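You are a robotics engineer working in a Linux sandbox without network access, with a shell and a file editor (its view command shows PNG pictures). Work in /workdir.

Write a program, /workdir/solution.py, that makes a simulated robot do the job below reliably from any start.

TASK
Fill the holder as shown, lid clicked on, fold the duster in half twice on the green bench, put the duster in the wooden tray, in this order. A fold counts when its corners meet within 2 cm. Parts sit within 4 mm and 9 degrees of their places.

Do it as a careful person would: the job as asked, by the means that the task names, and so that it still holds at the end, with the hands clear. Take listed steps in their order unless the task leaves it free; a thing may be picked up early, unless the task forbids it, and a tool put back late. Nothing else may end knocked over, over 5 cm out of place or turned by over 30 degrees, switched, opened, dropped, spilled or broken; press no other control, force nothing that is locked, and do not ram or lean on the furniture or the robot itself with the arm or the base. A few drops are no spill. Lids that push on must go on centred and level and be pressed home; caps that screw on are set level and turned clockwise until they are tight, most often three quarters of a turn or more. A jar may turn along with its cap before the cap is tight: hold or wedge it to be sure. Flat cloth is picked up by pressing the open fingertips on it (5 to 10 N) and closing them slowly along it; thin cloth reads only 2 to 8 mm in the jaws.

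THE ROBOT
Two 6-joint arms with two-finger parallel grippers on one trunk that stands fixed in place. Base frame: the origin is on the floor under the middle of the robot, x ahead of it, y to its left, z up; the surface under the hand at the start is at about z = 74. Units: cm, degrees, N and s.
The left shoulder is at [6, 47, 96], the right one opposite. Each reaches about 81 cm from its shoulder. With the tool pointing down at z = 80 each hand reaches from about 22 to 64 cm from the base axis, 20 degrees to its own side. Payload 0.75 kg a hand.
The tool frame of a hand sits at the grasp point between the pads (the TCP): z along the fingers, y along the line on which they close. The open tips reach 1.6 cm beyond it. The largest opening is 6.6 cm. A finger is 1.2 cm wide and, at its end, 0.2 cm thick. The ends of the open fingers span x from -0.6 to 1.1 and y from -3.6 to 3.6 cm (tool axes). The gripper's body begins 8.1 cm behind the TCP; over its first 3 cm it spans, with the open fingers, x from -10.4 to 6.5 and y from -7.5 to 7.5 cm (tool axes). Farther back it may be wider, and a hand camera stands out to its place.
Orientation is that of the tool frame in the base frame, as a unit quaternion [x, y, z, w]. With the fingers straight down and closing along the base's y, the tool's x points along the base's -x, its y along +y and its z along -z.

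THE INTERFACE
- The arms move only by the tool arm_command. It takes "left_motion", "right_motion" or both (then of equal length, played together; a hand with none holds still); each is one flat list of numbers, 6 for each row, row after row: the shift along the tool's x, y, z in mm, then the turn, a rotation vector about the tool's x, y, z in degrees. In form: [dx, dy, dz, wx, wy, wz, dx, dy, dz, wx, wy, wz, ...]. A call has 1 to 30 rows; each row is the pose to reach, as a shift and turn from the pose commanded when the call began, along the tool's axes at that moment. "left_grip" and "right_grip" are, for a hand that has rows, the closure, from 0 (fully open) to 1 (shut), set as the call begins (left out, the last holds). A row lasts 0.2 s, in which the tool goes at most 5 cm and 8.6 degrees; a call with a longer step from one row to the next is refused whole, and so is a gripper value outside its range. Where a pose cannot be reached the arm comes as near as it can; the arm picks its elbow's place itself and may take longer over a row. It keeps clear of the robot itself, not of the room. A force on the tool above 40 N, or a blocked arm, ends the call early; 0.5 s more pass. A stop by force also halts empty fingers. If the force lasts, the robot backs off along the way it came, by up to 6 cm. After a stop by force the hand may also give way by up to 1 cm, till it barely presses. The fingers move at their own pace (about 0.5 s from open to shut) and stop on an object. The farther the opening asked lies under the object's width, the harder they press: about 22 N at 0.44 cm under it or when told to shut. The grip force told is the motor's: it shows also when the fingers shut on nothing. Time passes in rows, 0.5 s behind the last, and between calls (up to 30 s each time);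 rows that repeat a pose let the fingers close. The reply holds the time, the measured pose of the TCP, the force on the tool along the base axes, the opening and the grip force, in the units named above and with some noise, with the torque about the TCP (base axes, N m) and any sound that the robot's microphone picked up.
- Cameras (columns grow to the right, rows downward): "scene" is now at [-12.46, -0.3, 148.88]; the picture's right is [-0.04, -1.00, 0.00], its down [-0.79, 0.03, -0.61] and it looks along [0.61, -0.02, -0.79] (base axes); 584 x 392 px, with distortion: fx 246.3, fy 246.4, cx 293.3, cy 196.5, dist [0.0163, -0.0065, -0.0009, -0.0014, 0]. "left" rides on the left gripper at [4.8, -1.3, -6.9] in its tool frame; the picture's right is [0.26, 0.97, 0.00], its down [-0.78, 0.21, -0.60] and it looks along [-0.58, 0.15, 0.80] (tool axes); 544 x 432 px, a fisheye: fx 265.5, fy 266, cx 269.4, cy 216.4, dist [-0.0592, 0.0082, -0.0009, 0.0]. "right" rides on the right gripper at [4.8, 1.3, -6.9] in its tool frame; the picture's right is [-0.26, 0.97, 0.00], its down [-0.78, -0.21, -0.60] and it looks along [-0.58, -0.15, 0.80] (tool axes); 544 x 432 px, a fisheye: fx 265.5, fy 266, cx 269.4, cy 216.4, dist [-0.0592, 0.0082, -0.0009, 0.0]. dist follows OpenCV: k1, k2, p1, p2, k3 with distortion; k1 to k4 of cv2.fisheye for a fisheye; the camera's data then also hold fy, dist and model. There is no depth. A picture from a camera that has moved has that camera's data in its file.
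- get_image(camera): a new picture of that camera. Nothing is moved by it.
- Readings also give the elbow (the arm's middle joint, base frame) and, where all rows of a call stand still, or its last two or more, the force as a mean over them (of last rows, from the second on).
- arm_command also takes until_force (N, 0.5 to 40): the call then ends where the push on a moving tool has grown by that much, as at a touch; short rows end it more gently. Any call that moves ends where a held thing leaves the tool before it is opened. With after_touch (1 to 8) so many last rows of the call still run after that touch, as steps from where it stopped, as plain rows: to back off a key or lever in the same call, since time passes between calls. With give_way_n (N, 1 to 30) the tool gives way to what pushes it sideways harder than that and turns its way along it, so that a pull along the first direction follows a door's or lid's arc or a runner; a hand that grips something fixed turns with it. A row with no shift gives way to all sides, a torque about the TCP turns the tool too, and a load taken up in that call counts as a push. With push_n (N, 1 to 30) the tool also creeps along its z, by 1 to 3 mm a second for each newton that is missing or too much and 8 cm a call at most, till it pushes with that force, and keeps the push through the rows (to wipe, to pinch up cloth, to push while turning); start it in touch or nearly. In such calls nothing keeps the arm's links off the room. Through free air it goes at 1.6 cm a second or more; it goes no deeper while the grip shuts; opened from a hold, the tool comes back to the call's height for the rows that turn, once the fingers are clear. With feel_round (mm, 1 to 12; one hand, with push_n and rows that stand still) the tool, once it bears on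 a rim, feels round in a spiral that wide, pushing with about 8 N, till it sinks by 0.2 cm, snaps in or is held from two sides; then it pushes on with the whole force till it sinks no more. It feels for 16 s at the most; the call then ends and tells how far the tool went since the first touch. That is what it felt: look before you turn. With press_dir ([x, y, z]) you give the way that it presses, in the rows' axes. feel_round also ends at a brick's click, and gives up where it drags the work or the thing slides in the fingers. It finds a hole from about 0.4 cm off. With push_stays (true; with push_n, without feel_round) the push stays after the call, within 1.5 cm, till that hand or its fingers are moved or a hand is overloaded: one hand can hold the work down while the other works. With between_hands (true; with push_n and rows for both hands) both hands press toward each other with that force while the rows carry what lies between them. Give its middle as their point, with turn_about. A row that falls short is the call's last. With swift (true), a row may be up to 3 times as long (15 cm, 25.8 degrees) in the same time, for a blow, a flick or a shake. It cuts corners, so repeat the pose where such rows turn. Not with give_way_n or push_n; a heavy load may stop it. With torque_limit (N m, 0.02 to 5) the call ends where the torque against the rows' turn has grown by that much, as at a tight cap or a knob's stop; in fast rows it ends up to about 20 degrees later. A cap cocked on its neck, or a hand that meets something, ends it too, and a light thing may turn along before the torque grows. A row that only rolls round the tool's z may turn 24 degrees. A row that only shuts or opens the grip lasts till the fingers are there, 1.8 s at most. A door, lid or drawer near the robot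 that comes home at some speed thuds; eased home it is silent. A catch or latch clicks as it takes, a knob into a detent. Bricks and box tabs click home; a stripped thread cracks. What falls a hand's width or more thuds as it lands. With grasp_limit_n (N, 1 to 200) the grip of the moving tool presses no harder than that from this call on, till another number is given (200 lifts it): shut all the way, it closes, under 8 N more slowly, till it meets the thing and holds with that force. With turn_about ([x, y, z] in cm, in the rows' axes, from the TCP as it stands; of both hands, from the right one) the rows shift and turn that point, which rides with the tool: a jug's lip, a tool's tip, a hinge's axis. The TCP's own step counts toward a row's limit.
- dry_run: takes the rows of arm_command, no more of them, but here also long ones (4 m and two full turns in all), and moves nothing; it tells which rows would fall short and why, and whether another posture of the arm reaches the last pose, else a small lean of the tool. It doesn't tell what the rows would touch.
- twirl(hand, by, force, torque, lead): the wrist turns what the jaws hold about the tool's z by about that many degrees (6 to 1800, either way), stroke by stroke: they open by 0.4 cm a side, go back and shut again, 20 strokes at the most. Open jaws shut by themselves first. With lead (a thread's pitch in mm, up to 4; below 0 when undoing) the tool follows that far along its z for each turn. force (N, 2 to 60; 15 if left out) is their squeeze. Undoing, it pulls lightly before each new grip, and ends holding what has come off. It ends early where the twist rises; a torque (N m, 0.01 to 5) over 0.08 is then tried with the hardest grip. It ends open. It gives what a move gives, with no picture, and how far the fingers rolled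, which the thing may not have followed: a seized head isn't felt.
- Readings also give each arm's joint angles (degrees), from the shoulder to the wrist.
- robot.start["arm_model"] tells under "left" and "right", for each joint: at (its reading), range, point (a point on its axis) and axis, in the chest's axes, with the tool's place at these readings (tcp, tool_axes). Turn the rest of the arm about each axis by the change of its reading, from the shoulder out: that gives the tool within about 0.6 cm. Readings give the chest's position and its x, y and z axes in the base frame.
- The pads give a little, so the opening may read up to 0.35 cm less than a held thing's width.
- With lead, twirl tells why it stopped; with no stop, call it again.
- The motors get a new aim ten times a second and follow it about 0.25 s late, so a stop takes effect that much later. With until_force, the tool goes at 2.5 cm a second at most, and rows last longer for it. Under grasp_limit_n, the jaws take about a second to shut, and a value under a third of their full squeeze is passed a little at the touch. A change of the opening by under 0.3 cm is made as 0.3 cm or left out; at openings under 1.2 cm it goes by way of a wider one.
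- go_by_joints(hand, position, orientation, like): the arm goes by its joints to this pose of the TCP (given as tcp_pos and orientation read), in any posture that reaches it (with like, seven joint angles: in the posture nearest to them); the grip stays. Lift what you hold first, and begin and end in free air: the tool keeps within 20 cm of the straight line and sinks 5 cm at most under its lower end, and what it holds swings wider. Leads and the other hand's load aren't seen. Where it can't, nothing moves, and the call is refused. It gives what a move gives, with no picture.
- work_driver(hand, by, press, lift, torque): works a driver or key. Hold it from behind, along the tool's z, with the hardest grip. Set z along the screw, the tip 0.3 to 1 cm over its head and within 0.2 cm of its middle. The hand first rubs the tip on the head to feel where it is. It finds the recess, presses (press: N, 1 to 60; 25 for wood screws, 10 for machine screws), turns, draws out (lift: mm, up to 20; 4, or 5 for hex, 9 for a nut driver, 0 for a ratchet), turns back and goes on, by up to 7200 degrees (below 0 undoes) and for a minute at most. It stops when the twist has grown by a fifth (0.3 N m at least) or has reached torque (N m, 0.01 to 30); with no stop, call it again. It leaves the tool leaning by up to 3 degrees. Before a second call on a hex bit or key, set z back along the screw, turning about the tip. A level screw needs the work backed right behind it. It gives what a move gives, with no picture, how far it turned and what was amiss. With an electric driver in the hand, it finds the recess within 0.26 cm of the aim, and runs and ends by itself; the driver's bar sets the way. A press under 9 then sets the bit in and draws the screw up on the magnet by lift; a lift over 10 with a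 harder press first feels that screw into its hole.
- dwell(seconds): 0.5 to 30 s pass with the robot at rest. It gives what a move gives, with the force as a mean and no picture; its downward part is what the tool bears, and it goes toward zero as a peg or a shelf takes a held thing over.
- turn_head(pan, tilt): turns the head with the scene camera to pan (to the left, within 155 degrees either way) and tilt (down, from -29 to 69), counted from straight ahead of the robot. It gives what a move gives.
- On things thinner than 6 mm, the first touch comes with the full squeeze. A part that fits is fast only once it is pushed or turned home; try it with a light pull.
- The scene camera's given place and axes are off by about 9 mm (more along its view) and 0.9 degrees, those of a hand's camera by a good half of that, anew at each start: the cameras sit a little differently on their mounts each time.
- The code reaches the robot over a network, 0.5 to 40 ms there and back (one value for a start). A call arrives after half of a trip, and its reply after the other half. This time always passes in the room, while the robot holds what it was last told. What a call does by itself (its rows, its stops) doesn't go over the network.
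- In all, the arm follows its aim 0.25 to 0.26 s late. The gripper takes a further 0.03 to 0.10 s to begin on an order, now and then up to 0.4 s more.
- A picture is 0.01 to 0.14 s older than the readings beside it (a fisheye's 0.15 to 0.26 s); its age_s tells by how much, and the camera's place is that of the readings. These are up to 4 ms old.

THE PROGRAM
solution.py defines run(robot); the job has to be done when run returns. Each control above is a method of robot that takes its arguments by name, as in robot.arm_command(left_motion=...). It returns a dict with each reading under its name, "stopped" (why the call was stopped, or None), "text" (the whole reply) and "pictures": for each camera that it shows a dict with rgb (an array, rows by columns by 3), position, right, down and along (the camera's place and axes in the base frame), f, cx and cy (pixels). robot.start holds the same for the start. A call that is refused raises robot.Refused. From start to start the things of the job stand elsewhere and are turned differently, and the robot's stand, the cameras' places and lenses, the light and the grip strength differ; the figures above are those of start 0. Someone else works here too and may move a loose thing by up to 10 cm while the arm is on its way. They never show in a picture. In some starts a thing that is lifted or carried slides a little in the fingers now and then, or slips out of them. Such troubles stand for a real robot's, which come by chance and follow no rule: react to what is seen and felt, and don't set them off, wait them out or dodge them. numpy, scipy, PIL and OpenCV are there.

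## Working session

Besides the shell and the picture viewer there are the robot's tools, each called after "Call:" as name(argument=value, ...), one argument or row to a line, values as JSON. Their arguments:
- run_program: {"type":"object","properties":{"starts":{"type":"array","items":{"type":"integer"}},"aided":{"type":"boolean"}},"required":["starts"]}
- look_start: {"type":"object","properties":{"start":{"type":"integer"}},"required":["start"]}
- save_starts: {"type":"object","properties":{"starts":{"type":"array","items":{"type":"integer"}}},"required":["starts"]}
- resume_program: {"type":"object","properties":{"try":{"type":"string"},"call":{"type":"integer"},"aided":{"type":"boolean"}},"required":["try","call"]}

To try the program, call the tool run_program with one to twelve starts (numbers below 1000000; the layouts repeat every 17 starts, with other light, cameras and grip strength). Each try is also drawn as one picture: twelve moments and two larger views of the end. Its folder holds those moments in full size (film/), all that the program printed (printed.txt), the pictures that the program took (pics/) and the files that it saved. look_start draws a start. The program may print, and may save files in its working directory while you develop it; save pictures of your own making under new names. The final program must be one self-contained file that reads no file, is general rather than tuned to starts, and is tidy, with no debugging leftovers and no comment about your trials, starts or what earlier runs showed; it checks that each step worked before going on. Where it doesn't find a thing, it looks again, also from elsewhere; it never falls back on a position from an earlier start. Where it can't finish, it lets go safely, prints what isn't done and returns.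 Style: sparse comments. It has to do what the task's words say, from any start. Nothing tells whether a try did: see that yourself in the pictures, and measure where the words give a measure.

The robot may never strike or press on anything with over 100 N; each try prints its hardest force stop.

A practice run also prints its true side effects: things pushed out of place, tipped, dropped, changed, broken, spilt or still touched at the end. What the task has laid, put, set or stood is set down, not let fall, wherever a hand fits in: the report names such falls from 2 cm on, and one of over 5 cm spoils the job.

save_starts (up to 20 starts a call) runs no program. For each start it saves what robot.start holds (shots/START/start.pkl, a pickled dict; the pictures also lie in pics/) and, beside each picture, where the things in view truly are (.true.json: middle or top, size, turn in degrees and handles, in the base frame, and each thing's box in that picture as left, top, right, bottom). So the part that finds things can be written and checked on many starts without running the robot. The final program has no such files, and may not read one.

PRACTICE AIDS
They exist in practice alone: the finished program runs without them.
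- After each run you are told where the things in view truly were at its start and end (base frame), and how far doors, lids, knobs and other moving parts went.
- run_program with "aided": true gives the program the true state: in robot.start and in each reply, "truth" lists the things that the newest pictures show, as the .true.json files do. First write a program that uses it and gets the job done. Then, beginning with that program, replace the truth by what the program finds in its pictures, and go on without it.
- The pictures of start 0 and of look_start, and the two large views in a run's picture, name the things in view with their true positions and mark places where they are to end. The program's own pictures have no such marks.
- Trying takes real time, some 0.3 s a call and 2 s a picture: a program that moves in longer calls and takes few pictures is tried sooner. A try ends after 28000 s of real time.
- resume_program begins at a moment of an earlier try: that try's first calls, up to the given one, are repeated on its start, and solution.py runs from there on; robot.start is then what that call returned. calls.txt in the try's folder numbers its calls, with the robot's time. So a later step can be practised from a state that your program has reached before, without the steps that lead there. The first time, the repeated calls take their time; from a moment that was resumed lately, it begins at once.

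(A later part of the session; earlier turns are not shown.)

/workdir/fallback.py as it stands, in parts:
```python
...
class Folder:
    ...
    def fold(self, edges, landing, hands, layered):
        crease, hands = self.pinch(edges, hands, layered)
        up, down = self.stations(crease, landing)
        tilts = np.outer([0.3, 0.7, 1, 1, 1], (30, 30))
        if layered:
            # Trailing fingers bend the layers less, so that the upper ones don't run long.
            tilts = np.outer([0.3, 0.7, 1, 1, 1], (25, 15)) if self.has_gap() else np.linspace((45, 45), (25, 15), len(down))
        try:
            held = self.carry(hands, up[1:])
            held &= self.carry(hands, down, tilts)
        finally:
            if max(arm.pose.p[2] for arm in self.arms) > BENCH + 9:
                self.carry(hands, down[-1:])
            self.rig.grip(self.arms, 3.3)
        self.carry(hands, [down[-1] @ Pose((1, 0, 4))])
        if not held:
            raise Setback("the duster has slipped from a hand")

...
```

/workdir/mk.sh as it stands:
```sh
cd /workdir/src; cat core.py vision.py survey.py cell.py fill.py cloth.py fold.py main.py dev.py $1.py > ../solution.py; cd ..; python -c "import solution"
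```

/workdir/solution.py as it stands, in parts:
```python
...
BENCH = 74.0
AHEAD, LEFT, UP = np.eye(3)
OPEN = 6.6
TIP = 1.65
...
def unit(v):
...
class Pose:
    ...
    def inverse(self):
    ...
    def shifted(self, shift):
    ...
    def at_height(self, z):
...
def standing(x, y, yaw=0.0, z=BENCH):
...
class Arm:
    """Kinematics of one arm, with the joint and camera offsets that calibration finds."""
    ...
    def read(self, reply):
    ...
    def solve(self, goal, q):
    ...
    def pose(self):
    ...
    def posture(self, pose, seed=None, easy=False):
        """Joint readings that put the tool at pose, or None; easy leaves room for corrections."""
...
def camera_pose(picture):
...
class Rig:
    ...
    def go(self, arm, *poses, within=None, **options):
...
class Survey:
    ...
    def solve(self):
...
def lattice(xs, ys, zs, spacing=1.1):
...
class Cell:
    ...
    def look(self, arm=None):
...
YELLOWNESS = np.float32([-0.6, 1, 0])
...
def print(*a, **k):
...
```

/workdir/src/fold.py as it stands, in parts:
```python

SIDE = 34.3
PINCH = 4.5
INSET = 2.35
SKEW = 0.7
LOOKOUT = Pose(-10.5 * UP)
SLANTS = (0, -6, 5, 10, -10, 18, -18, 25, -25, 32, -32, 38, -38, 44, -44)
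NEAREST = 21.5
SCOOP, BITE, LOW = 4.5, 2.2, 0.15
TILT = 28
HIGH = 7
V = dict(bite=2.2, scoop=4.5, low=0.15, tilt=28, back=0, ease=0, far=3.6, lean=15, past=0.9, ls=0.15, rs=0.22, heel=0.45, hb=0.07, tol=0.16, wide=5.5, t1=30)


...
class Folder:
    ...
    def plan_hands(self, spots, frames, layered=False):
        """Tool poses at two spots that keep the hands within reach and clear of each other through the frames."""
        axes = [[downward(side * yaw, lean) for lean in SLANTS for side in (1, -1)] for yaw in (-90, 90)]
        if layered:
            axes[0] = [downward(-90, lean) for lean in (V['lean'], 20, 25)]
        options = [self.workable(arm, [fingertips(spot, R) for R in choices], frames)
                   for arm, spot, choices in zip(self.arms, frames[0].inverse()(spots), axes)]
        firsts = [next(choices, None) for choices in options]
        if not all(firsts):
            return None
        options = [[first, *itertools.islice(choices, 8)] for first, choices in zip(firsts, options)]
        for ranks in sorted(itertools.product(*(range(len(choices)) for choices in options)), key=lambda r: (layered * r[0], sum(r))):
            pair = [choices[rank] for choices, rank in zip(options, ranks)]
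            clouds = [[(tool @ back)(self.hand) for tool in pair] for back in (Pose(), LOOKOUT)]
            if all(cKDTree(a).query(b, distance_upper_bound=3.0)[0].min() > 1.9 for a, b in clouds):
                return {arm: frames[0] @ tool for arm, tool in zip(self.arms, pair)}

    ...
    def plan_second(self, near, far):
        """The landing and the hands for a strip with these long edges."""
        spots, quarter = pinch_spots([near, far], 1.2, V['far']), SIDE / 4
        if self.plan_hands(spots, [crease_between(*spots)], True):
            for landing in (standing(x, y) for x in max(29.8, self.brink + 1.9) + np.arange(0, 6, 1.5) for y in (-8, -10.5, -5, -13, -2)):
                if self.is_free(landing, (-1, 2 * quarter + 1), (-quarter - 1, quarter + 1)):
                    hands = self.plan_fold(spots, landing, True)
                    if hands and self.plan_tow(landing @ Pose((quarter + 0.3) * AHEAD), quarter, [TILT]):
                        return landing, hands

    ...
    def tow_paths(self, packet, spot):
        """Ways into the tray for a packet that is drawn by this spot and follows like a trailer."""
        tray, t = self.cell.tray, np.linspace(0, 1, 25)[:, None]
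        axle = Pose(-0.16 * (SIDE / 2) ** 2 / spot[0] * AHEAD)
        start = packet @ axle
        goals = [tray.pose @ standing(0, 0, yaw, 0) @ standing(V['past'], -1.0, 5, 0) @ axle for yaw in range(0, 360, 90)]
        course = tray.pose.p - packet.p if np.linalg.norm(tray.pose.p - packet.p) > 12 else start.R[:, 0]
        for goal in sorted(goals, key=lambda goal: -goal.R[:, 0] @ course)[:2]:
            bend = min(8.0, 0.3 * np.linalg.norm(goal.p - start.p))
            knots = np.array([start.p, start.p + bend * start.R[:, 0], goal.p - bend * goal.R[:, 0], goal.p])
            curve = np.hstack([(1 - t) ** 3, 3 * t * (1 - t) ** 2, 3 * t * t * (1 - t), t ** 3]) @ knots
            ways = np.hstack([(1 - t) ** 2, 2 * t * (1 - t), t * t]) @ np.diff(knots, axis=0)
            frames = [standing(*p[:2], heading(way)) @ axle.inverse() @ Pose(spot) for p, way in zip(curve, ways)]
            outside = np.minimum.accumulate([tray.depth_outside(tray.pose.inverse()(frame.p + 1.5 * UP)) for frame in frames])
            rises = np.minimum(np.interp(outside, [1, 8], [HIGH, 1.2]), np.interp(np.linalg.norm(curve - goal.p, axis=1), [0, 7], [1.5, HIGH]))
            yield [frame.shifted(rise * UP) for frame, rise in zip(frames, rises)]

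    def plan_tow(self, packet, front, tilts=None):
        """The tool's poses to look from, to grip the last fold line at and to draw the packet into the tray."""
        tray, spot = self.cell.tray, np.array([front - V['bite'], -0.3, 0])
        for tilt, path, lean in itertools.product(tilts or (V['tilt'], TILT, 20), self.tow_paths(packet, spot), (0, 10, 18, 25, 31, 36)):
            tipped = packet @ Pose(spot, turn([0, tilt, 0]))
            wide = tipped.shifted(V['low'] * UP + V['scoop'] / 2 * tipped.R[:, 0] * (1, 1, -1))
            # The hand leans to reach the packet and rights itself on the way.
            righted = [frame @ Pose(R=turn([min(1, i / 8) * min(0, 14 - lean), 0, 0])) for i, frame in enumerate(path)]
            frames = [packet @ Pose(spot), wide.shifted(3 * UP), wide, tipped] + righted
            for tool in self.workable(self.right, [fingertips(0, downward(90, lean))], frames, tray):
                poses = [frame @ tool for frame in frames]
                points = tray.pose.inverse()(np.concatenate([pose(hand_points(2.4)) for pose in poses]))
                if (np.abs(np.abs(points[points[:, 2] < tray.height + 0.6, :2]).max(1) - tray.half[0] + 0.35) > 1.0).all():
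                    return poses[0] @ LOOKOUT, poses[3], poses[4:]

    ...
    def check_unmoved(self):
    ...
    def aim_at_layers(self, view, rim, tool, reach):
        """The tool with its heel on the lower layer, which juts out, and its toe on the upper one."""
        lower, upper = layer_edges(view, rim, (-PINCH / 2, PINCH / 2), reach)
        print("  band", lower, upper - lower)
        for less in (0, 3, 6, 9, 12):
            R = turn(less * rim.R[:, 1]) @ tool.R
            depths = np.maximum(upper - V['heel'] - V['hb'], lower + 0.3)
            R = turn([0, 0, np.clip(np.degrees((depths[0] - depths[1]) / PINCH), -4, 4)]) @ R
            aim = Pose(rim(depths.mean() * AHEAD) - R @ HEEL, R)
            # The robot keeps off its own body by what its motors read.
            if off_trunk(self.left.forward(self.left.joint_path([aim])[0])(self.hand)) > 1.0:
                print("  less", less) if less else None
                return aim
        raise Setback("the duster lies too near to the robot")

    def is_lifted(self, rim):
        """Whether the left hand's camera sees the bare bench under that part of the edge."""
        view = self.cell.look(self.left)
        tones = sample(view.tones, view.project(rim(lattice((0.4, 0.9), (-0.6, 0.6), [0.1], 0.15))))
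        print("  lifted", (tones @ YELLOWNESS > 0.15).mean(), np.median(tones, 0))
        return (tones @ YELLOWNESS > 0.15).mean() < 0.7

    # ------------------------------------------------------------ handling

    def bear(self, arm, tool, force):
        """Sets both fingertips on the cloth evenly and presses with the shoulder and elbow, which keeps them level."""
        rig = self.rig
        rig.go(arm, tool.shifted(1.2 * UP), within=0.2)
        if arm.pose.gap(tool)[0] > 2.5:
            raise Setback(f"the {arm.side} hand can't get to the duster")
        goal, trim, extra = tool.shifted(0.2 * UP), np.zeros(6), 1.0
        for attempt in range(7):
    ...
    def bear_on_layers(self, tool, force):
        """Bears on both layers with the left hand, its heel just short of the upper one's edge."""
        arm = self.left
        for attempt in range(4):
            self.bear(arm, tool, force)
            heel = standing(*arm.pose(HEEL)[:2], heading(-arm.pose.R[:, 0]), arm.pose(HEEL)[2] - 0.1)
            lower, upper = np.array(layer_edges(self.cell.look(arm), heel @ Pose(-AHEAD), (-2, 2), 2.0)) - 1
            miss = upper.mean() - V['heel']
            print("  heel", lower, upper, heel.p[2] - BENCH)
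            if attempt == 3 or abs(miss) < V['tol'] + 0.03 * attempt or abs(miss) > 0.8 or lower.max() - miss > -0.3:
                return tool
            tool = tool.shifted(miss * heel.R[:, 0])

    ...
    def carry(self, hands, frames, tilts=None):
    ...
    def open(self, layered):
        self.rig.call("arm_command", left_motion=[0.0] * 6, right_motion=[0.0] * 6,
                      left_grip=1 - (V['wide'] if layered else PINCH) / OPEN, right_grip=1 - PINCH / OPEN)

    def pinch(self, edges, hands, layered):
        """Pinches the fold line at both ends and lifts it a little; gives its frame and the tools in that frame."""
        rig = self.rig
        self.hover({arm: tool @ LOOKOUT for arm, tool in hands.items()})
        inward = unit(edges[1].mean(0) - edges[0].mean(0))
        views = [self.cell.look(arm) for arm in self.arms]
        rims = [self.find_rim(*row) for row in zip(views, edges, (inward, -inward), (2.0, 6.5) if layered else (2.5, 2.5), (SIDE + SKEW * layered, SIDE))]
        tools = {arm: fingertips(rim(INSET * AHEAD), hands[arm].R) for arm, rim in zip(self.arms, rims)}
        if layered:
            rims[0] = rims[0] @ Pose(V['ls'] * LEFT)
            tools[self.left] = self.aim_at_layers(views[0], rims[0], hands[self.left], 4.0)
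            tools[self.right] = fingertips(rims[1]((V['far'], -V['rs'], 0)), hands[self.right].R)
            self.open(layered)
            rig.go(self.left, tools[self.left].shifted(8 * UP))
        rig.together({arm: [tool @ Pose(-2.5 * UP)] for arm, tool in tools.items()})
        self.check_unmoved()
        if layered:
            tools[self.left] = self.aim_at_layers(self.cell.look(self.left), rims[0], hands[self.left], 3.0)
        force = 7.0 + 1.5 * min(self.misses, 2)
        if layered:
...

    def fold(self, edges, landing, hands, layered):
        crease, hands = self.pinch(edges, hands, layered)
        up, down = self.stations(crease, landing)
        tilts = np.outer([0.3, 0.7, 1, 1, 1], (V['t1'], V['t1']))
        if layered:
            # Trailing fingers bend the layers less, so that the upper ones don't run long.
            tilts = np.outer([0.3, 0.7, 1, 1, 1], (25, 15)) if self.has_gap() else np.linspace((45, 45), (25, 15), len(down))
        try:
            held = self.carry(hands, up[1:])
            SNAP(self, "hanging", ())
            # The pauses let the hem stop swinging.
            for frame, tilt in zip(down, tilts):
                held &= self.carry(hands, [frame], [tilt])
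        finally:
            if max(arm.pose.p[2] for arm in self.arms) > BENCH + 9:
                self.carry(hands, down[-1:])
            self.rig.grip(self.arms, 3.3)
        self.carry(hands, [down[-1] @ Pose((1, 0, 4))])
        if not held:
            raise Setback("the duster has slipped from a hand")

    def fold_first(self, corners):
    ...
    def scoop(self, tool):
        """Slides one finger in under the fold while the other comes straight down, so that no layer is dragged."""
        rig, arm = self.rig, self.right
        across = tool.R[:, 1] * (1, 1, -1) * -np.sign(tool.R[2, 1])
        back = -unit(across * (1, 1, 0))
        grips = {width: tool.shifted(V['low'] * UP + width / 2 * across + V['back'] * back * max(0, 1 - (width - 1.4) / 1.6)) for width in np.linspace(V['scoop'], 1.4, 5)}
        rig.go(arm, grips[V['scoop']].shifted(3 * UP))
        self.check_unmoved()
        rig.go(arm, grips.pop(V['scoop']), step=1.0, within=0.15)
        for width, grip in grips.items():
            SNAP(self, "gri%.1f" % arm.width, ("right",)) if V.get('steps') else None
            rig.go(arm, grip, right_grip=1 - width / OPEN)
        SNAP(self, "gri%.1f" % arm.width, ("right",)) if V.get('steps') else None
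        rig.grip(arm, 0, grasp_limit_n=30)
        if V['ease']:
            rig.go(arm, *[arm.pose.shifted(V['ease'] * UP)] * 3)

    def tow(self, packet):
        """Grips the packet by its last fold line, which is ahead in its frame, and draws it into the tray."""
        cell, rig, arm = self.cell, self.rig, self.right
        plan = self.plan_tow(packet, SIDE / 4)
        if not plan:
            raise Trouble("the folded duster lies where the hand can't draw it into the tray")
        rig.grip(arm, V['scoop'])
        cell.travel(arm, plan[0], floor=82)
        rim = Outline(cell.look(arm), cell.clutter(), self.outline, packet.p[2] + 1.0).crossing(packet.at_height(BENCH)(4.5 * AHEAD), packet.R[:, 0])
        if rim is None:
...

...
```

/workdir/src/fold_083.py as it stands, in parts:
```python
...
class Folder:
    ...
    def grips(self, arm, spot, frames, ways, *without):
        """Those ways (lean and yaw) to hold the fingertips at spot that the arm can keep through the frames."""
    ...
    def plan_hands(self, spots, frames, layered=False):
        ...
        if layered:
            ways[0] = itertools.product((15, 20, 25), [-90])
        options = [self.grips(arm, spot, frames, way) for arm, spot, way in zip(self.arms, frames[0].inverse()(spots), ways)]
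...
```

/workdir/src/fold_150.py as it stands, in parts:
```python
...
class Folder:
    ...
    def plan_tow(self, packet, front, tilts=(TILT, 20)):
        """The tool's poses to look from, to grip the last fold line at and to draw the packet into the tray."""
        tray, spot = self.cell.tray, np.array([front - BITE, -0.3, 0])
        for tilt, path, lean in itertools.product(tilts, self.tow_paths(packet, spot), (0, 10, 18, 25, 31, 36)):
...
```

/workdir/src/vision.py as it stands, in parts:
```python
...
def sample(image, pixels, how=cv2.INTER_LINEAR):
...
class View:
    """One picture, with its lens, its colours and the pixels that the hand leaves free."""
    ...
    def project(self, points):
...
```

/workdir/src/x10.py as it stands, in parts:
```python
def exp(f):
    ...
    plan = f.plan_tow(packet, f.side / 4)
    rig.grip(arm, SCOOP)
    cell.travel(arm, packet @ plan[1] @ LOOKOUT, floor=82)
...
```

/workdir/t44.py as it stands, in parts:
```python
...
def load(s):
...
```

View /workdir/pics/a.png

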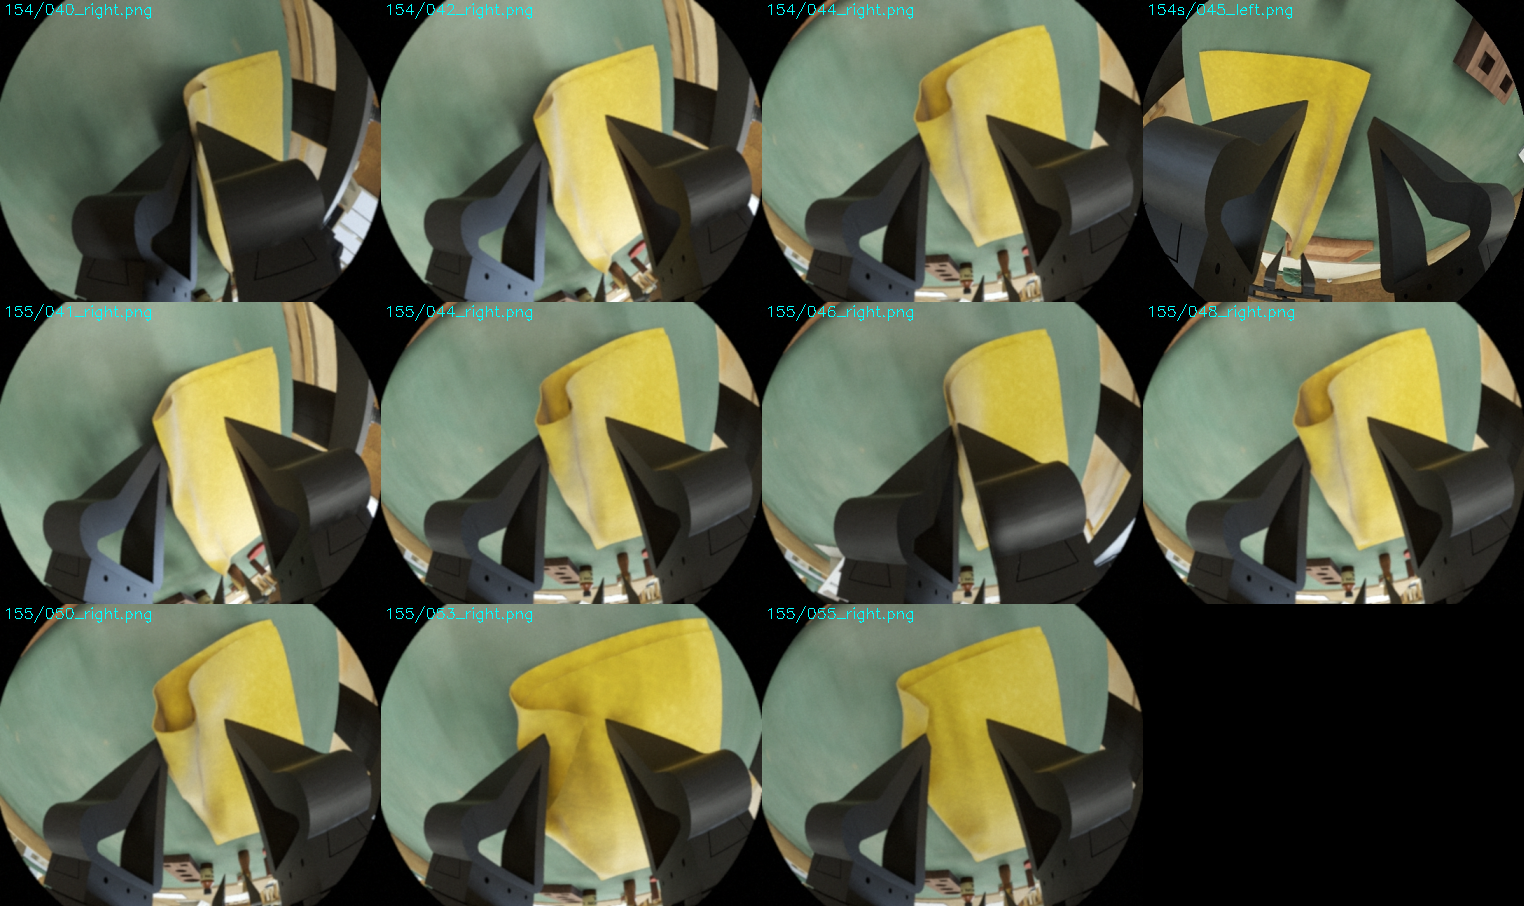

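```bash
cd /workdir; cp src/fold.py src/fold_160.py; grep -n "def lattice" -A8 src/vision.py; python - <<'E'
import re
s=open('src/fold.py').read()
def rep(a,b,n=1):
    global s
    assert s.count(a)>=1,a
    s=s.replace(a,b)
rep("""SIDE = 34.3
PINCH = 4.5
INSET = 2.35
SKEW = 0.7
LOOKOUT = Pose(-10.5 * UP)
SLANTS = (0, -6, 5, 10, -10, 18, -18, 25, -25, 32, -32, 38, -38, 44, -44)
NEAREST = 21.5
SCOOP, BITE, LOW = 4.5, 2.2, 0.15
TILT = 28
HIGH = 7
V = dict(bite=2.2, scoop=4.5, low=0.15, tilt=28, back=0, ease=0, far=3.6, lean=15, past=0.9, ls=0.15, rs=0.22, heel=0.45, hb=0.07, tol=0.16, wide=5.5, t1=30)
""","""SIDE, SKEW = 34.3, 0.7
PINCH, WIDE_PINCH = 4.5, 5.5
INSET, FOLD_INSET, HEEL_GAP = 2.35, 3.6, 0.45
# The outer half goes round the others and is drawn along with the packet, so it is left a little longer.
ALLOWANCE = 0.3
SCOOP, BITE, SCOOP_TILT = 4.7, 2.45, 28
LOOKOUT = Pose(-10.5 * UP)
SLANTS = (0, -6, 5, 10, -10, 18, -18, 25, -25, 32, -32, 38, -38, 44, -44)
NEAREST = 21.5
TOW_HEIGHT = 7
V = {}
""")
rep("(V['lean'], 20, 25)","(15, 20, 25)")
rep("1.2, V['far']","1.2, FOLD_INSET")
rep("quarter, [TILT])","quarter, [SCOOP_TILT])")
rep("standing(V['past'], -1.0","standing(0.9, -1.0")
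rep("[HIGH, 1.2]","[TOW_HEIGHT, 1.2]"); rep("[1.5, HIGH]","[1.5, TOW_HEIGHT]")
rep("front, tilts=None):","front, tilts=(SCOOP_TILT, 20)):")
rep("front - V['bite']","front - BITE")
rep("tilts or (V['tilt'], TILT, 20)","tilts")
rep("V['low'] * UP + V['scoop'] / 2","0.15 * UP + SCOOP / 2")
rep("upper - V['heel'] - V['hb']","upper - HEEL_GAP - 0.07")
rep("upper.mean() - V['heel']","upper.mean() - HEEL_GAP")
rep("V['tol'] + 0.03","0.16 + 0.03")
rep("(V['wide'] if layered","(WIDE_PINCH if layered")
rep("Pose(V['ls'] * LEFT)","Pose((ALLOWANCE - 0.03) * LEFT)")
rep("(V['far'], -V['rs'], 0)","(FOLD_INSET, -ALLOWANCE - 0.04, 0)")
rep("(V['t1'], V['t1'])","(30, 30)")
a=s.index("        back = -unit(across"); b=s.index("    def tow(self")
s=s[:a]+"""        grips = {width: tool.shifted(0.15 * UP + width / 2 * across) for width in np.linspace(SCOOP, 1.4, 5)}
        rig.go(arm, grips[SCOOP].shifted(3 * UP))
        self.check_unmoved()
        rig.go(arm, grips.pop(SCOOP), step=1.0, within=0.15)
        for width, grip in grips.items():
            rig.go(arm, grip, right_grip=1 - width / OPEN)
        rig.grip(arm, 0, grasp_limit_n=30)

"""+s[b:]
rep("rig.grip(arm, V['scoop'])","rig.grip(arm, SCOOP)")
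rep("""        self.carry(hands, [down[-1] @ Pose((1, 0, 4))])
""","""        self.carry(hands, [down[-1] @ Pose((1, 0, 4))])
        for arm in self.arms:
            self.shed(arm)
""")
rep("""    def fold(self, edges""","""    def shed(self, arm):
        \"\"\"Touches the bench with the open fingers if the cloth still clings to the farther one.\"\"\"
        if self.clings(arm):
            above = arm.pose
            self.rig.go(arm, above.at_height(BENCH + 1), step=0.8, until_force=6)
            self.rig.go(arm, above)

    def fold(self, edges""")
rep("""    # ------------------------------------------------------------ handling
""","""    def clings(self, arm):
        view, side = self.cell.look(arm), np.sign(arm.pose.R[0, 1])
        spots = lattice((0, 0.6), (arm.width / 2 - 0.6, arm.width / 2 - 0.3), [TIP], 0.1) * (1, side, 1)
        print("  clings", (sample(view.tones @ YELLOWNESS, view.project(arm.pose(spots))) > 0.15).mean())
        return (sample(view.tones @ YELLOWNESS, view.project(arm.pose(spots))) > 0.15).mean() > 0.6

    # ------------------------------------------------------------ handling
""")
assert "V[" not in s
open('src/fold.py','w').write(s)
E
sh mk.sh t_all; cat > t102.py <<'E'
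exec(open('solution.py').read())
import glob,json
S=pickle.load(open('cal/35.pkl','rb'))
o=[]
for run,name in (('154','040_right'),('154','042_right'),('154','044_right'),('154','045_left'),('155','046_right'),('155','050_right')):
    side=name[4:]; d='runs/%s_start35/pics/'%run+name
    J=json.load(open(d+'.json')); im=cv2.imread(d+'.png'); 
    arm=Arm(S['start'],side); a=S['arms'][side=='right']; arm.offsets,arm.eye=a[0],Pose(*a[1])
    pic=dict(S['start']['pictures'][side]); pic.update({k:J[k] for k in ('position','right','down','along')}); pic['rgb']=im[:,:,::-1].copy()
    arm.q=arm.solve(camera_pose(pic)@arm.mount.inverse(),arm.posture(camera_pose(pic)@arm.mount.inverse()))[0]; arm.width=3.3
    view=View(pic,arm); s=np.sign(arm.pose.R[0,1])
    spots = lattice((0, 0.6), (arm.width / 2 - 0.6, arm.width / 2 - 0.3), [TIP], 0.1) * (1, s, 1)
    px=view.project(arm.pose(spots)); builtins.print(name,(sample(view.tones @ YELLOWNESS,px)>0.15).mean())
    for p in px: cv2.circle(im,(int(p[0]),int(p[1])),0,(0,0,255),-1)
    o.append(cv2.resize(im[80:300,150:400],None,fx=2,fy=2))
cv2.imwrite('pics/a.png',np.vstack([np.hstack(o[:3]),np.hstack(o[3:])]))
E
python t102.py
```

```text
040_right 0.0
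042_right 0.0
044_right 1.0
045_left 0.0
046_right 0.0
050_right 1.0
```

View /workdir/pics/a.png

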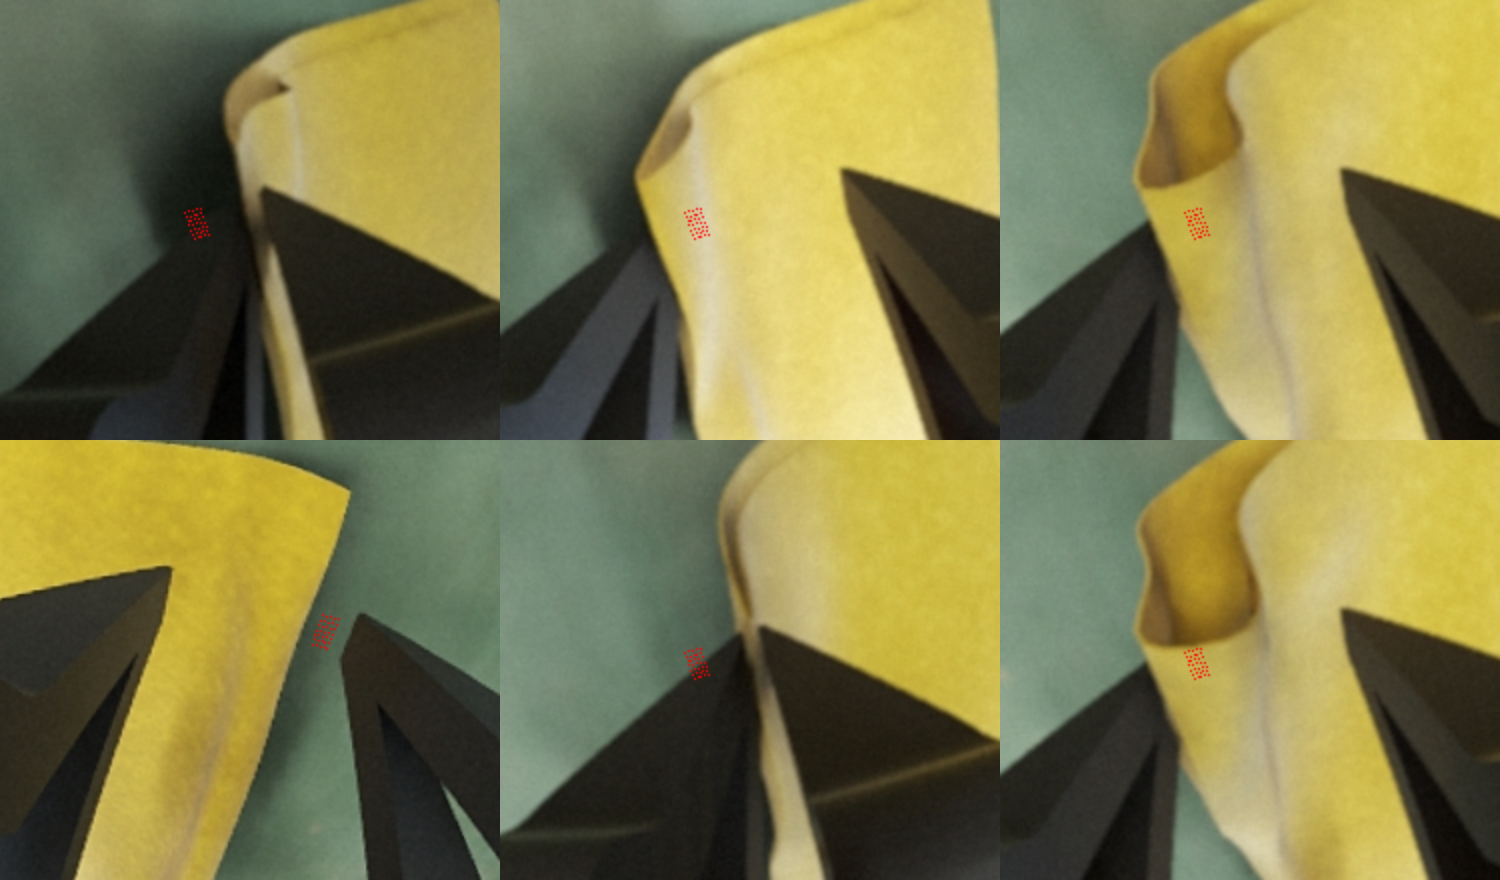

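```bash
cd /workdir; python - <<'E'
s=open('src/fold.py').read()
a=s.index("        spots = lattice((0, 0.6), (arm.width"); b=s.index("    # ------------------------------------------------------------ handling")
s=s[:a]+"""        spots = lattice((0, 0.6), (arm.width / 2 - 0.5, arm.width / 2 - 0.2), [TIP], 0.1) * (1, side, 1)
        warm, _, light = sample(view.tones, view.project(arm.pose(spots))).T
        print("  clings", ((warm > 0.12) & (light > -0.4)).mean(), np.median(warm), np.median(light))
        return ((warm > 0.12) & (light > -0.4)).mean() > 0.7

"""+s[b:]
open('src/fold.py','w').write(s)
t=open('t102.py').read()
t=t.replace("- 0.6, arm.width / 2 - 0.3","- 0.5, arm.width / 2 - 0.2").replace("(sample(view.tones @ YELLOWNESS,px)>0.15).mean())","np.percentile(sample(view.tones,px),[10,50,90],axis=0).T)")
open('t102.py','w').write(t)
E
sh mk.sh t_all; python t102.py; cat src/t_all.py
```

```text
040_right [[-0.02  0.06  0.1 ]
 [ 0.01  0.05  0.1 ]
 [-1.33 -1.29 -1.23]]
042_right [[0.17 0.18 0.19]
 [0.08 0.16 0.26]
 [0.19 0.22 0.26]]
044_right [[0.23 0.24 0.24]
 [0.62 0.65 0.71]
 [0.11 0.11 0.13]]
045_left [[-0.02 -0.01  0.01]
 [ 0.01  0.02  0.03]
 [-0.34 -0.26 -0.22]]
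046_right [[-0.03  0.01  0.18]
 [ 0.02  0.03  0.05]
 [-1.2  -0.46 -0.33]]
050_right [[0.23 0.23 0.25]
 [0.54 0.58 0.61]
 [0.11 0.13 0.15]]


def run(robot):
    spy = Spy(robot); t0 = time.time()
    try:
        cell = Cell(spy)
        views = prepare(cell)
        try: Filler(cell).fill(views)
        except Trouble as e: print("TROUBLE", e)
        cell.park(cell.rig.left)
        dump_state(cell, 'filled.pkl'); print('time', time.time() - t0)
        f = Folder(cell)
        f.fold_twice()
        dump_state(cell, 'f2.pkl')
        f.stow()
    except Trouble as e:
        print("TROUBLE", e)
    finally:
        print('time', time.time() - t0)
        spy.save()
```

Call:
run_program(
  starts=[72,73,74,75,76,77,78,79],
)

```text
start 72: the program ran to its end; ended at 613 s after 322 calls; force stops 0; side effects: none; picture: runs/161_start72/film.png
truly, at the start (base frame, cm): polish tin middle [45.1, 20.2, 76.1], turned 174.0 degrees; lemon oil bottle middle [28.3, 36.7, 78.7], turned 114.0 degrees; round wax brush middle [55.0, 48.4, 79.6], turned 48.0 degrees; pale filler stick middle [42.3, 38.7, 77.1], turned -110.0 degrees; dark filler stick middle [47.3, 27.7, 77.1], turned 65.0 degrees; red lid middle [36.2, 23.6, 74.6], turned 104.0 degrees; duster middle [43.7, -6.0, 74.0], its own corners [[26.7, 12.4, 74.1], [25.7, -22.0, 74.1], [59.9, -23.6, 74.1], [60.7, 10.7, 74.1]], 100% lying open; green bench top [65.0, -3.0, 74.0], turned -90.0 degrees; wooden tray top [55.1, -39.1, 74.5], turned -94.0 degrees; wooden tray middle [55.1, -39.1, 75.5], turned -94.0 degrees
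truly, at the end (base frame, cm): polish tin middle [55.1, 38.5, 77.1], turned -134.0 degrees; lemon oil bottle middle [55.1, 31.8, 79.7], turned 164.0 degrees; round wax brush middle [55.1, 26.3, 80.6], turned 98.0 degrees; pale filler stick middle [52.9, 21.6, 78.1], turned -91.0 degrees; dark filler stick middle [57.0, 21.6, 78.1], turned 90.0 degrees; red lid middle [55.1, 38.5, 78.8], turned 155.0 degrees; duster middle [55.0, -38.8, 75.2], its own corners [[62.8, -30.5, 74.6], [62.0, -31.4, 74.9], [62.4, -30.4, 74.7], [62.4, -30.4, 74.6]], 26% lying open; green bench top [65.0, -3.0, 74.0], turned -90.0 degrees; wooden tray top [55.1, -39.1, 74.5], turned -94.0 degrees; wooden tray middle [55.1, -39.1, 75.5], turned -94.0 degrees

start 73: the program ran to its end; ended at 732 s after 377 calls; force stops 0; side effects: none; picture: runs/161_start73/film.png
truly, at the start (base frame, cm): polish tin middle [44.1, 8.6, 76.1], turned 127.0 degrees; lemon oil bottle middle [52.2, 24.5, 78.7], turned 74.0 degrees; round wax brush middle [38.4, 35.4, 79.6], turned 77.0 degrees; pale filler stick middle [51.1, 16.3, 77.1], turned -40.0 degrees; dark filler stick middle [38.1, 15.2, 77.1], turned -160.0 degrees; red lid middle [41.0, 26.1, 74.6], turned -126.0 degrees; duster middle [49.4, -19.0, 74.0], its own corners [[32.3, -0.7, 74.1], [31.5, -35.0, 74.1], [65.6, -36.5, 74.1], [66.5, -2.2, 74.1]], 100% lying open; green bench top [70.0, -18.0, 74.0], turned -90.0 degrees; wooden tray top [45.8, -51.6, 74.5], turned -97.0 degrees; wooden tray middle [45.8, -51.6, 75.5], turned -97.0 degrees
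truly, at the end (base frame, cm): polish tin middle [60.0, 23.5, 77.1], turned 121.0 degrees; lemon oil bottle middle [60.1, 16.8, 79.7], turned 53.0 degrees; round wax brush middle [59.9, 11.4, 80.6], turned -17.0 degrees; pale filler stick middle [58.0, 6.5, 78.1], turned -90.0 degrees; dark filler stick middle [62.1, 6.6, 78.1], turned -180.0 degrees; red lid middle [60.0, 23.5, 78.8], turned -122.0 degrees; duster middle [45.2, -51.8, 74.8], its own corners [[53.9, -43.9, 74.6], [53.2, -44.9, 74.9], [53.4, -43.8, 74.8], [53.4, -43.8, 74.7]], 27% lying open; green bench top [70.0, -18.0, 74.0], turned -90.0 degrees; wooden tray top [45.8, -51.6, 74.5], turned -97.0 degrees; wooden tray middle [45.8, -51.6, 75.5], turned -97.0 degrees

start 74: the program ran to its end; ended at 605 s after 313 calls; force stops 0; side effects: none; picture: runs/161_start74/film.png
truly, at the start (base frame, cm): polish tin middle [36.8, 20.0, 76.1], turned -139.0 degrees; lemon oil bottle middle [41.1, 50.0, 78.7], turned -65.0 degrees; round wax brush middle [36.8, 40.2, 79.6], turned -2.0 degrees; pale filler stick middle [35.2, 29.8, 77.1], turned 56.0 degrees; dark filler stick middle [26.9, 17.9, 77.1], turned 130.0 degrees; red lid middle [44.6, 35.4, 74.6], turned -28.0 degrees; duster middle [49.3, -4.4, 74.0], its own corners [[32.7, 14.3, 74.1], [31.0, -20.0, 74.1], [65.1, -22.3, 74.1], [66.8, 12.0, 74.1]], 100% lying open; green bench top [65.0, -3.0, 74.0], turned -90.0 degrees; wooden tray top [52.8, -41.4, 74.5], turned -63.0 degrees
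truly, at the end (base frame, cm): polish tin middle [55.0, 38.5, 77.1], turned -87.0 degrees; lemon oil bottle middle [55.0, 31.9, 79.7], turned -15.0 degrees; round wax brush middle [55.1, 26.4, 80.6], turned 48.0 degrees; pale filler stick middle [52.8, 21.6, 78.1], turned 90.0 degrees; dark filler stick middle [57.0, 21.7, 78.1], turned 180.0 degrees; red lid middle [55.0, 38.5, 78.8], turned 33.0 degrees; duster middle [51.4, -41.8, 74.9], its own corners [[54.1, -29.9, 74.6], [52.7, -31.3, 74.9], [53.0, -30.5, 74.8], [53.1, -30.4, 74.7]], 26% lying open; green bench top [65.0, -3.0, 74.0], turned -90.0 degrees; wooden tray top [52.8, -41.4, 74.5], turned -63.0 degrees; wooden tray middle [52.8, -41.4, 75.5], turned -63.0 degrees

start 75: the program ran to its end; ended at 642 s after 325 calls; force stops 0; side effects: none; picture: runs/161_start75/film.png
truly, at the start (base frame, cm): polish tin middle [41.7, 12.3, 76.1], turned 31.0 degrees; lemon oil bottle middle [36.5, 31.3, 78.7], turned -80.0 degrees; round wax brush middle [49.4, 38.6, 79.6], turned 31.0 degrees; pale filler stick middle [48.8, 17.7, 77.1], turned -63.0 degrees; dark filler stick middle [40.7, 42.2, 77.1], turned 78.0 degrees; red lid middle [29.4, 21.4, 74.6], turned -35.0 degrees; duster middle [45.6, -12.7, 74.0], its own corners [[30.1, 7.0, 74.1], [26.4, -27.2, 74.1], [60.3, -31.5, 74.1], [64.0, 2.6, 74.1]], 100% lying open; green bench top [65.0, -13.0, 74.0], turned -90.0 degrees; wooden tray top [41.0, -50.3, 74.5], turned -83.0 degrees
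truly, at the end (base frame, cm): polish tin middle [55.1, 28.5, 77.1], turned 82.0 degrees; lemon oil bottle middle [55.1, 21.8, 79.7], turned -31.0 degrees; round wax brush middle [55.1, 16.3, 80.6], turned 81.0 degrees; pale filler stick middle [52.9, 11.6, 78.1], turned -88.0 degrees; dark filler stick middle [57.1, 11.6, 78.1], turned 0.0 degrees; red lid middle [55.1, 28.5, 78.8], turned 15.0 degrees; duster middle [40.6, -49.6, 75.1], its own corners [[47.3, -41.0, 74.6], [46.8, -40.6, 74.9], [45.8, -38.4, 74.6], [48.0, -41.8, 74.7]], 28% lying open; green bench top [65.0, -13.0, 74.0], turned -90.0 degrees; wooden tray top [41.0, -50.3, 74.5], turned -83.0 degrees; wooden tray middle [41.0, -50.3, 75.5], turned -83.0 degrees

start 76: the program ran to its end; ended at 649 s after 334 calls; force stops 0; side effects: none; picture: runs/161_start76/film.png
truly, at the start (base frame, cm): polish tin middle [40.7, 20.7, 76.1], turned -104.0 degrees; lemon oil bottle middle [41.3, 39.5, 78.7], turned -97.0 degrees; round wax brush middle [49.6, 29.5, 79.6], turned 103.0 degrees; pale filler stick middle [37.8, 32.3, 77.1], turned 117.0 degrees; dark filler stick middle [56.9, 46.0, 77.1], turned -82.0 degrees; red lid middle [29.5, 40.2, 74.6], turned 76.0 degrees; duster middle [47.6, -4.9, 74.0], its own corners [[30.5, 13.4, 74.1], [29.7, -20.9, 74.1], [63.8, -22.4, 74.1], [64.6, 11.9, 74.1]], 100% lying open; green bench top [65.0, -3.0, 74.0], turned -90.0 degrees; wooden tray top [55.9, -43.3, 74.5], turned -63.0 degrees; leaflet middle [81.4, 31.8, 87.3], turned -111.0 degrees
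truly, at the end (base frame, cm): polish tin middle [55.1, 38.5, 77.1], turned -57.0 degrees; lemon oil bottle middle [55.1, 31.8, 79.7], turned -87.0 degrees; round wax brush middle [55.1, 26.3, 80.6], turned 154.0 degrees; pale filler stick middle [53.0, 21.6, 78.1], turned 180.0 degrees; dark filler stick middle [57.0, 21.7, 78.1], turned 0.0 degrees; red lid middle [55.1, 38.5, 78.8], turned 132.0 degrees; duster middle [53.5, -44.1, 74.9], its own corners [[55.3, -32.5, 74.6], [54.6, -33.0, 74.9], [54.9, -32.8, 74.8], [54.6, -32.8, 74.7]], 27% lying open; green bench top [65.0, -3.0, 74.0], turned -90.0 degrees; wooden tray top [55.9, -43.3, 74.5], turned -63.0 degrees; wooden tray middle [55.9, -43.3, 75.5], turned -63.0 degrees

start 77: the program ran to its end; ended at 593 s after 305 calls; force stops 0; side effects: none; picture: runs/161_start77/film.png
truly, at the start (base frame, cm): polish tin middle [40.1, 29.4, 76.1], turned 36.0 degrees; lemon oil bottle middle [41.5, 17.8, 78.7], turned 180.0 degrees; round wax brush middle [41.0, 39.8, 79.6], turned -85.0 degrees; pale filler stick middle [32.5, 30.5, 77.1], turned -55.0 degrees; dark filler stick middle [47.7, 43.1, 77.1], turned 42.0 degrees; red lid middle [41.7, 47.8, 74.6], turned 80.0 degrees; duster middle [44.3, -3.4, 74.0], its own corners [[25.5, 13.2, 74.1], [28.0, -21.1, 74.1], [62.2, -19.3, 74.1], [59.7, 15.0, 74.1]], 100% lying open; green bench top [65.0, -3.0, 74.0], turned -90.0 degrees; wooden tray top [55.9, -44.1, 74.5], turned -75.0 degrees
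truly, at the end (base frame, cm): polish tin middle [55.1, 38.6, 77.1], turned 87.0 degrees; lemon oil bottle middle [55.1, 31.8, 79.7], turned -130.0 degrees; round wax brush middle [55.1, 26.3, 80.6], turned -35.0 degrees; pale filler stick middle [52.9, 21.6, 78.1], turned -1.0 degrees; dark filler stick middle [57.2, 21.6, 78.1], turned 90.0 degrees; red lid middle [55.1, 38.6, 78.8], turned 42.0 degrees; duster middle [56.8, -42.8, 75.0], its own corners [[65.1, -35.3, 74.6], [64.7, -36.0, 74.9], [65.3, -34.5, 74.7], [64.6, -34.8, 74.6]], 27% lying open; green bench top [65.0, -3.0, 74.0], turned -90.0 degrees; wooden tray top [55.9, -44.1, 74.5], turned -75.0 degrees; wooden tray middle [55.9, -44.1, 75.5], turned -75.0 degrees

start 78: the program ran to its end; ended at 717 s after 368 calls; force stops 0; side effects: none; picture: runs/161_start78/film.png
truly, at the start (base frame, cm): polish tin middle [39.9, 10.6, 76.1], turned 103.0 degrees; lemon oil bottle middle [42.5, 20.4, 78.7], turned 161.0 degrees; round wax brush middle [31.6, 20.5, 79.6], turned 103.0 degrees; pale filler stick middle [33.5, 12.0, 77.1], turned -106.0 degrees; dark filler stick middle [31.2, 25.6, 77.1], turned -178.0 degrees; red lid middle [32.7, 31.7, 74.6], turned -170.0 degrees; duster middle [47.2, -11.3, 74.0], its own corners [[31.1, 7.9, 74.1], [28.5, -26.4, 74.1], [62.5, -29.7, 74.1], [65.1, 4.6, 74.1]], 100% lying open; green bench top [65.0, -13.0, 74.0], turned -90.0 degrees; wooden tray top [47.5, -51.8, 74.5], turned -89.0 degrees; wooden tray middle [47.5, -51.8, 75.5], turned -89.0 degrees
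truly, at the end (base frame, cm): polish tin middle [55.1, 28.4, 77.1], turned 154.0 degrees; lemon oil bottle middle [55.0, 21.8, 79.7], turned -149.0 degrees; round wax brush middle [55.0, 16.4, 80.6], turned 153.0 degrees; pale filler stick middle [53.0, 11.6, 78.1], turned -180.0 degrees; dark filler stick middle [57.2, 11.6, 78.1], turned -179.0 degrees; red lid middle [55.1, 28.4, 78.8], turned -118.0 degrees; duster middle [44.6, -51.5, 74.9], its own corners [[51.8, -42.6, 74.6], [50.8, -42.6, 74.9], [51.3, -42.1, 74.8], [50.9, -42.1, 74.7]], 26% lying open; green bench top [65.0, -13.0, 74.0], turned -90.0 degrees; wooden tray top [47.5, -51.8, 74.5], turned -89.0 degrees; wooden tray middle [47.5, -51.8, 75.5], turned -89.0 degrees

start 79: the program ran to its end; ended at 634 s after 322 calls; force stops 0; side effects: none; picture: runs/161_start79/film.png
truly, at the start (base frame, cm): polish tin middle [35.1, 24.8, 76.1], turned 22.0 degrees; lemon oil bottle middle [48.4, 53.8, 78.7], turned 93.0 degrees; round wax brush middle [30.6, 33.6, 79.6], turned 143.0 degrees; pale filler stick middle [44.1, 39.8, 77.1], turned 136.0 degrees; dark filler stick middle [49.9, 26.8, 77.1], turned 64.0 degrees; red lid middle [42.7, 46.4, 74.6], turned 31.0 degrees; duster middle [42.2, 2.1, 74.0], its own corners [[24.9, 20.2, 74.1], [24.5, -14.2, 74.1], [58.6, -15.2, 74.1], [59.1, 19.1, 74.1]], 100% lying open; green bench top [65.0, 2.0, 74.0], turned -90.0 degrees; wooden tray top [51.3, -38.0, 74.5], turned -67.0 degrees; leaflet middle [70.9, 42.9, 87.3], turned -92.0 degrees; wooden tray middle [51.3, -38.0, 75.5], turned -67.0 degrees
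truly, at the end (base frame, cm): polish tin middle [55.1, 43.5, 77.1], turned 45.0 degrees; lemon oil bottle middle [55.1, 36.8, 79.7], turned 143.0 degrees; round wax brush middle [55.1, 31.3, 80.6], turned -167.0 degrees; pale filler stick middle [52.9, 26.6, 78.1], turned 180.0 degrees; dark filler stick middle [57.0, 26.7, 78.1], turned 90.0 degrees; red lid middle [55.1, 43.5, 78.8], turned 71.0 degrees; duster middle [49.0, -38.5, 74.9], its own corners [[51.9, -27.0, 74.6], [51.5, -28.3, 74.9], [51.2, -27.1, 74.8], [51.0, -27.3, 74.7]], 27% lying open; green bench top [65.0, 2.0, 74.0], turned -90.0 degrees; wooden tray top [51.3, -38.0, 74.5], turned -67.0 degrees; wooden tray middle [51.3, -38.0, 75.5], turned -67.0 degrees
```

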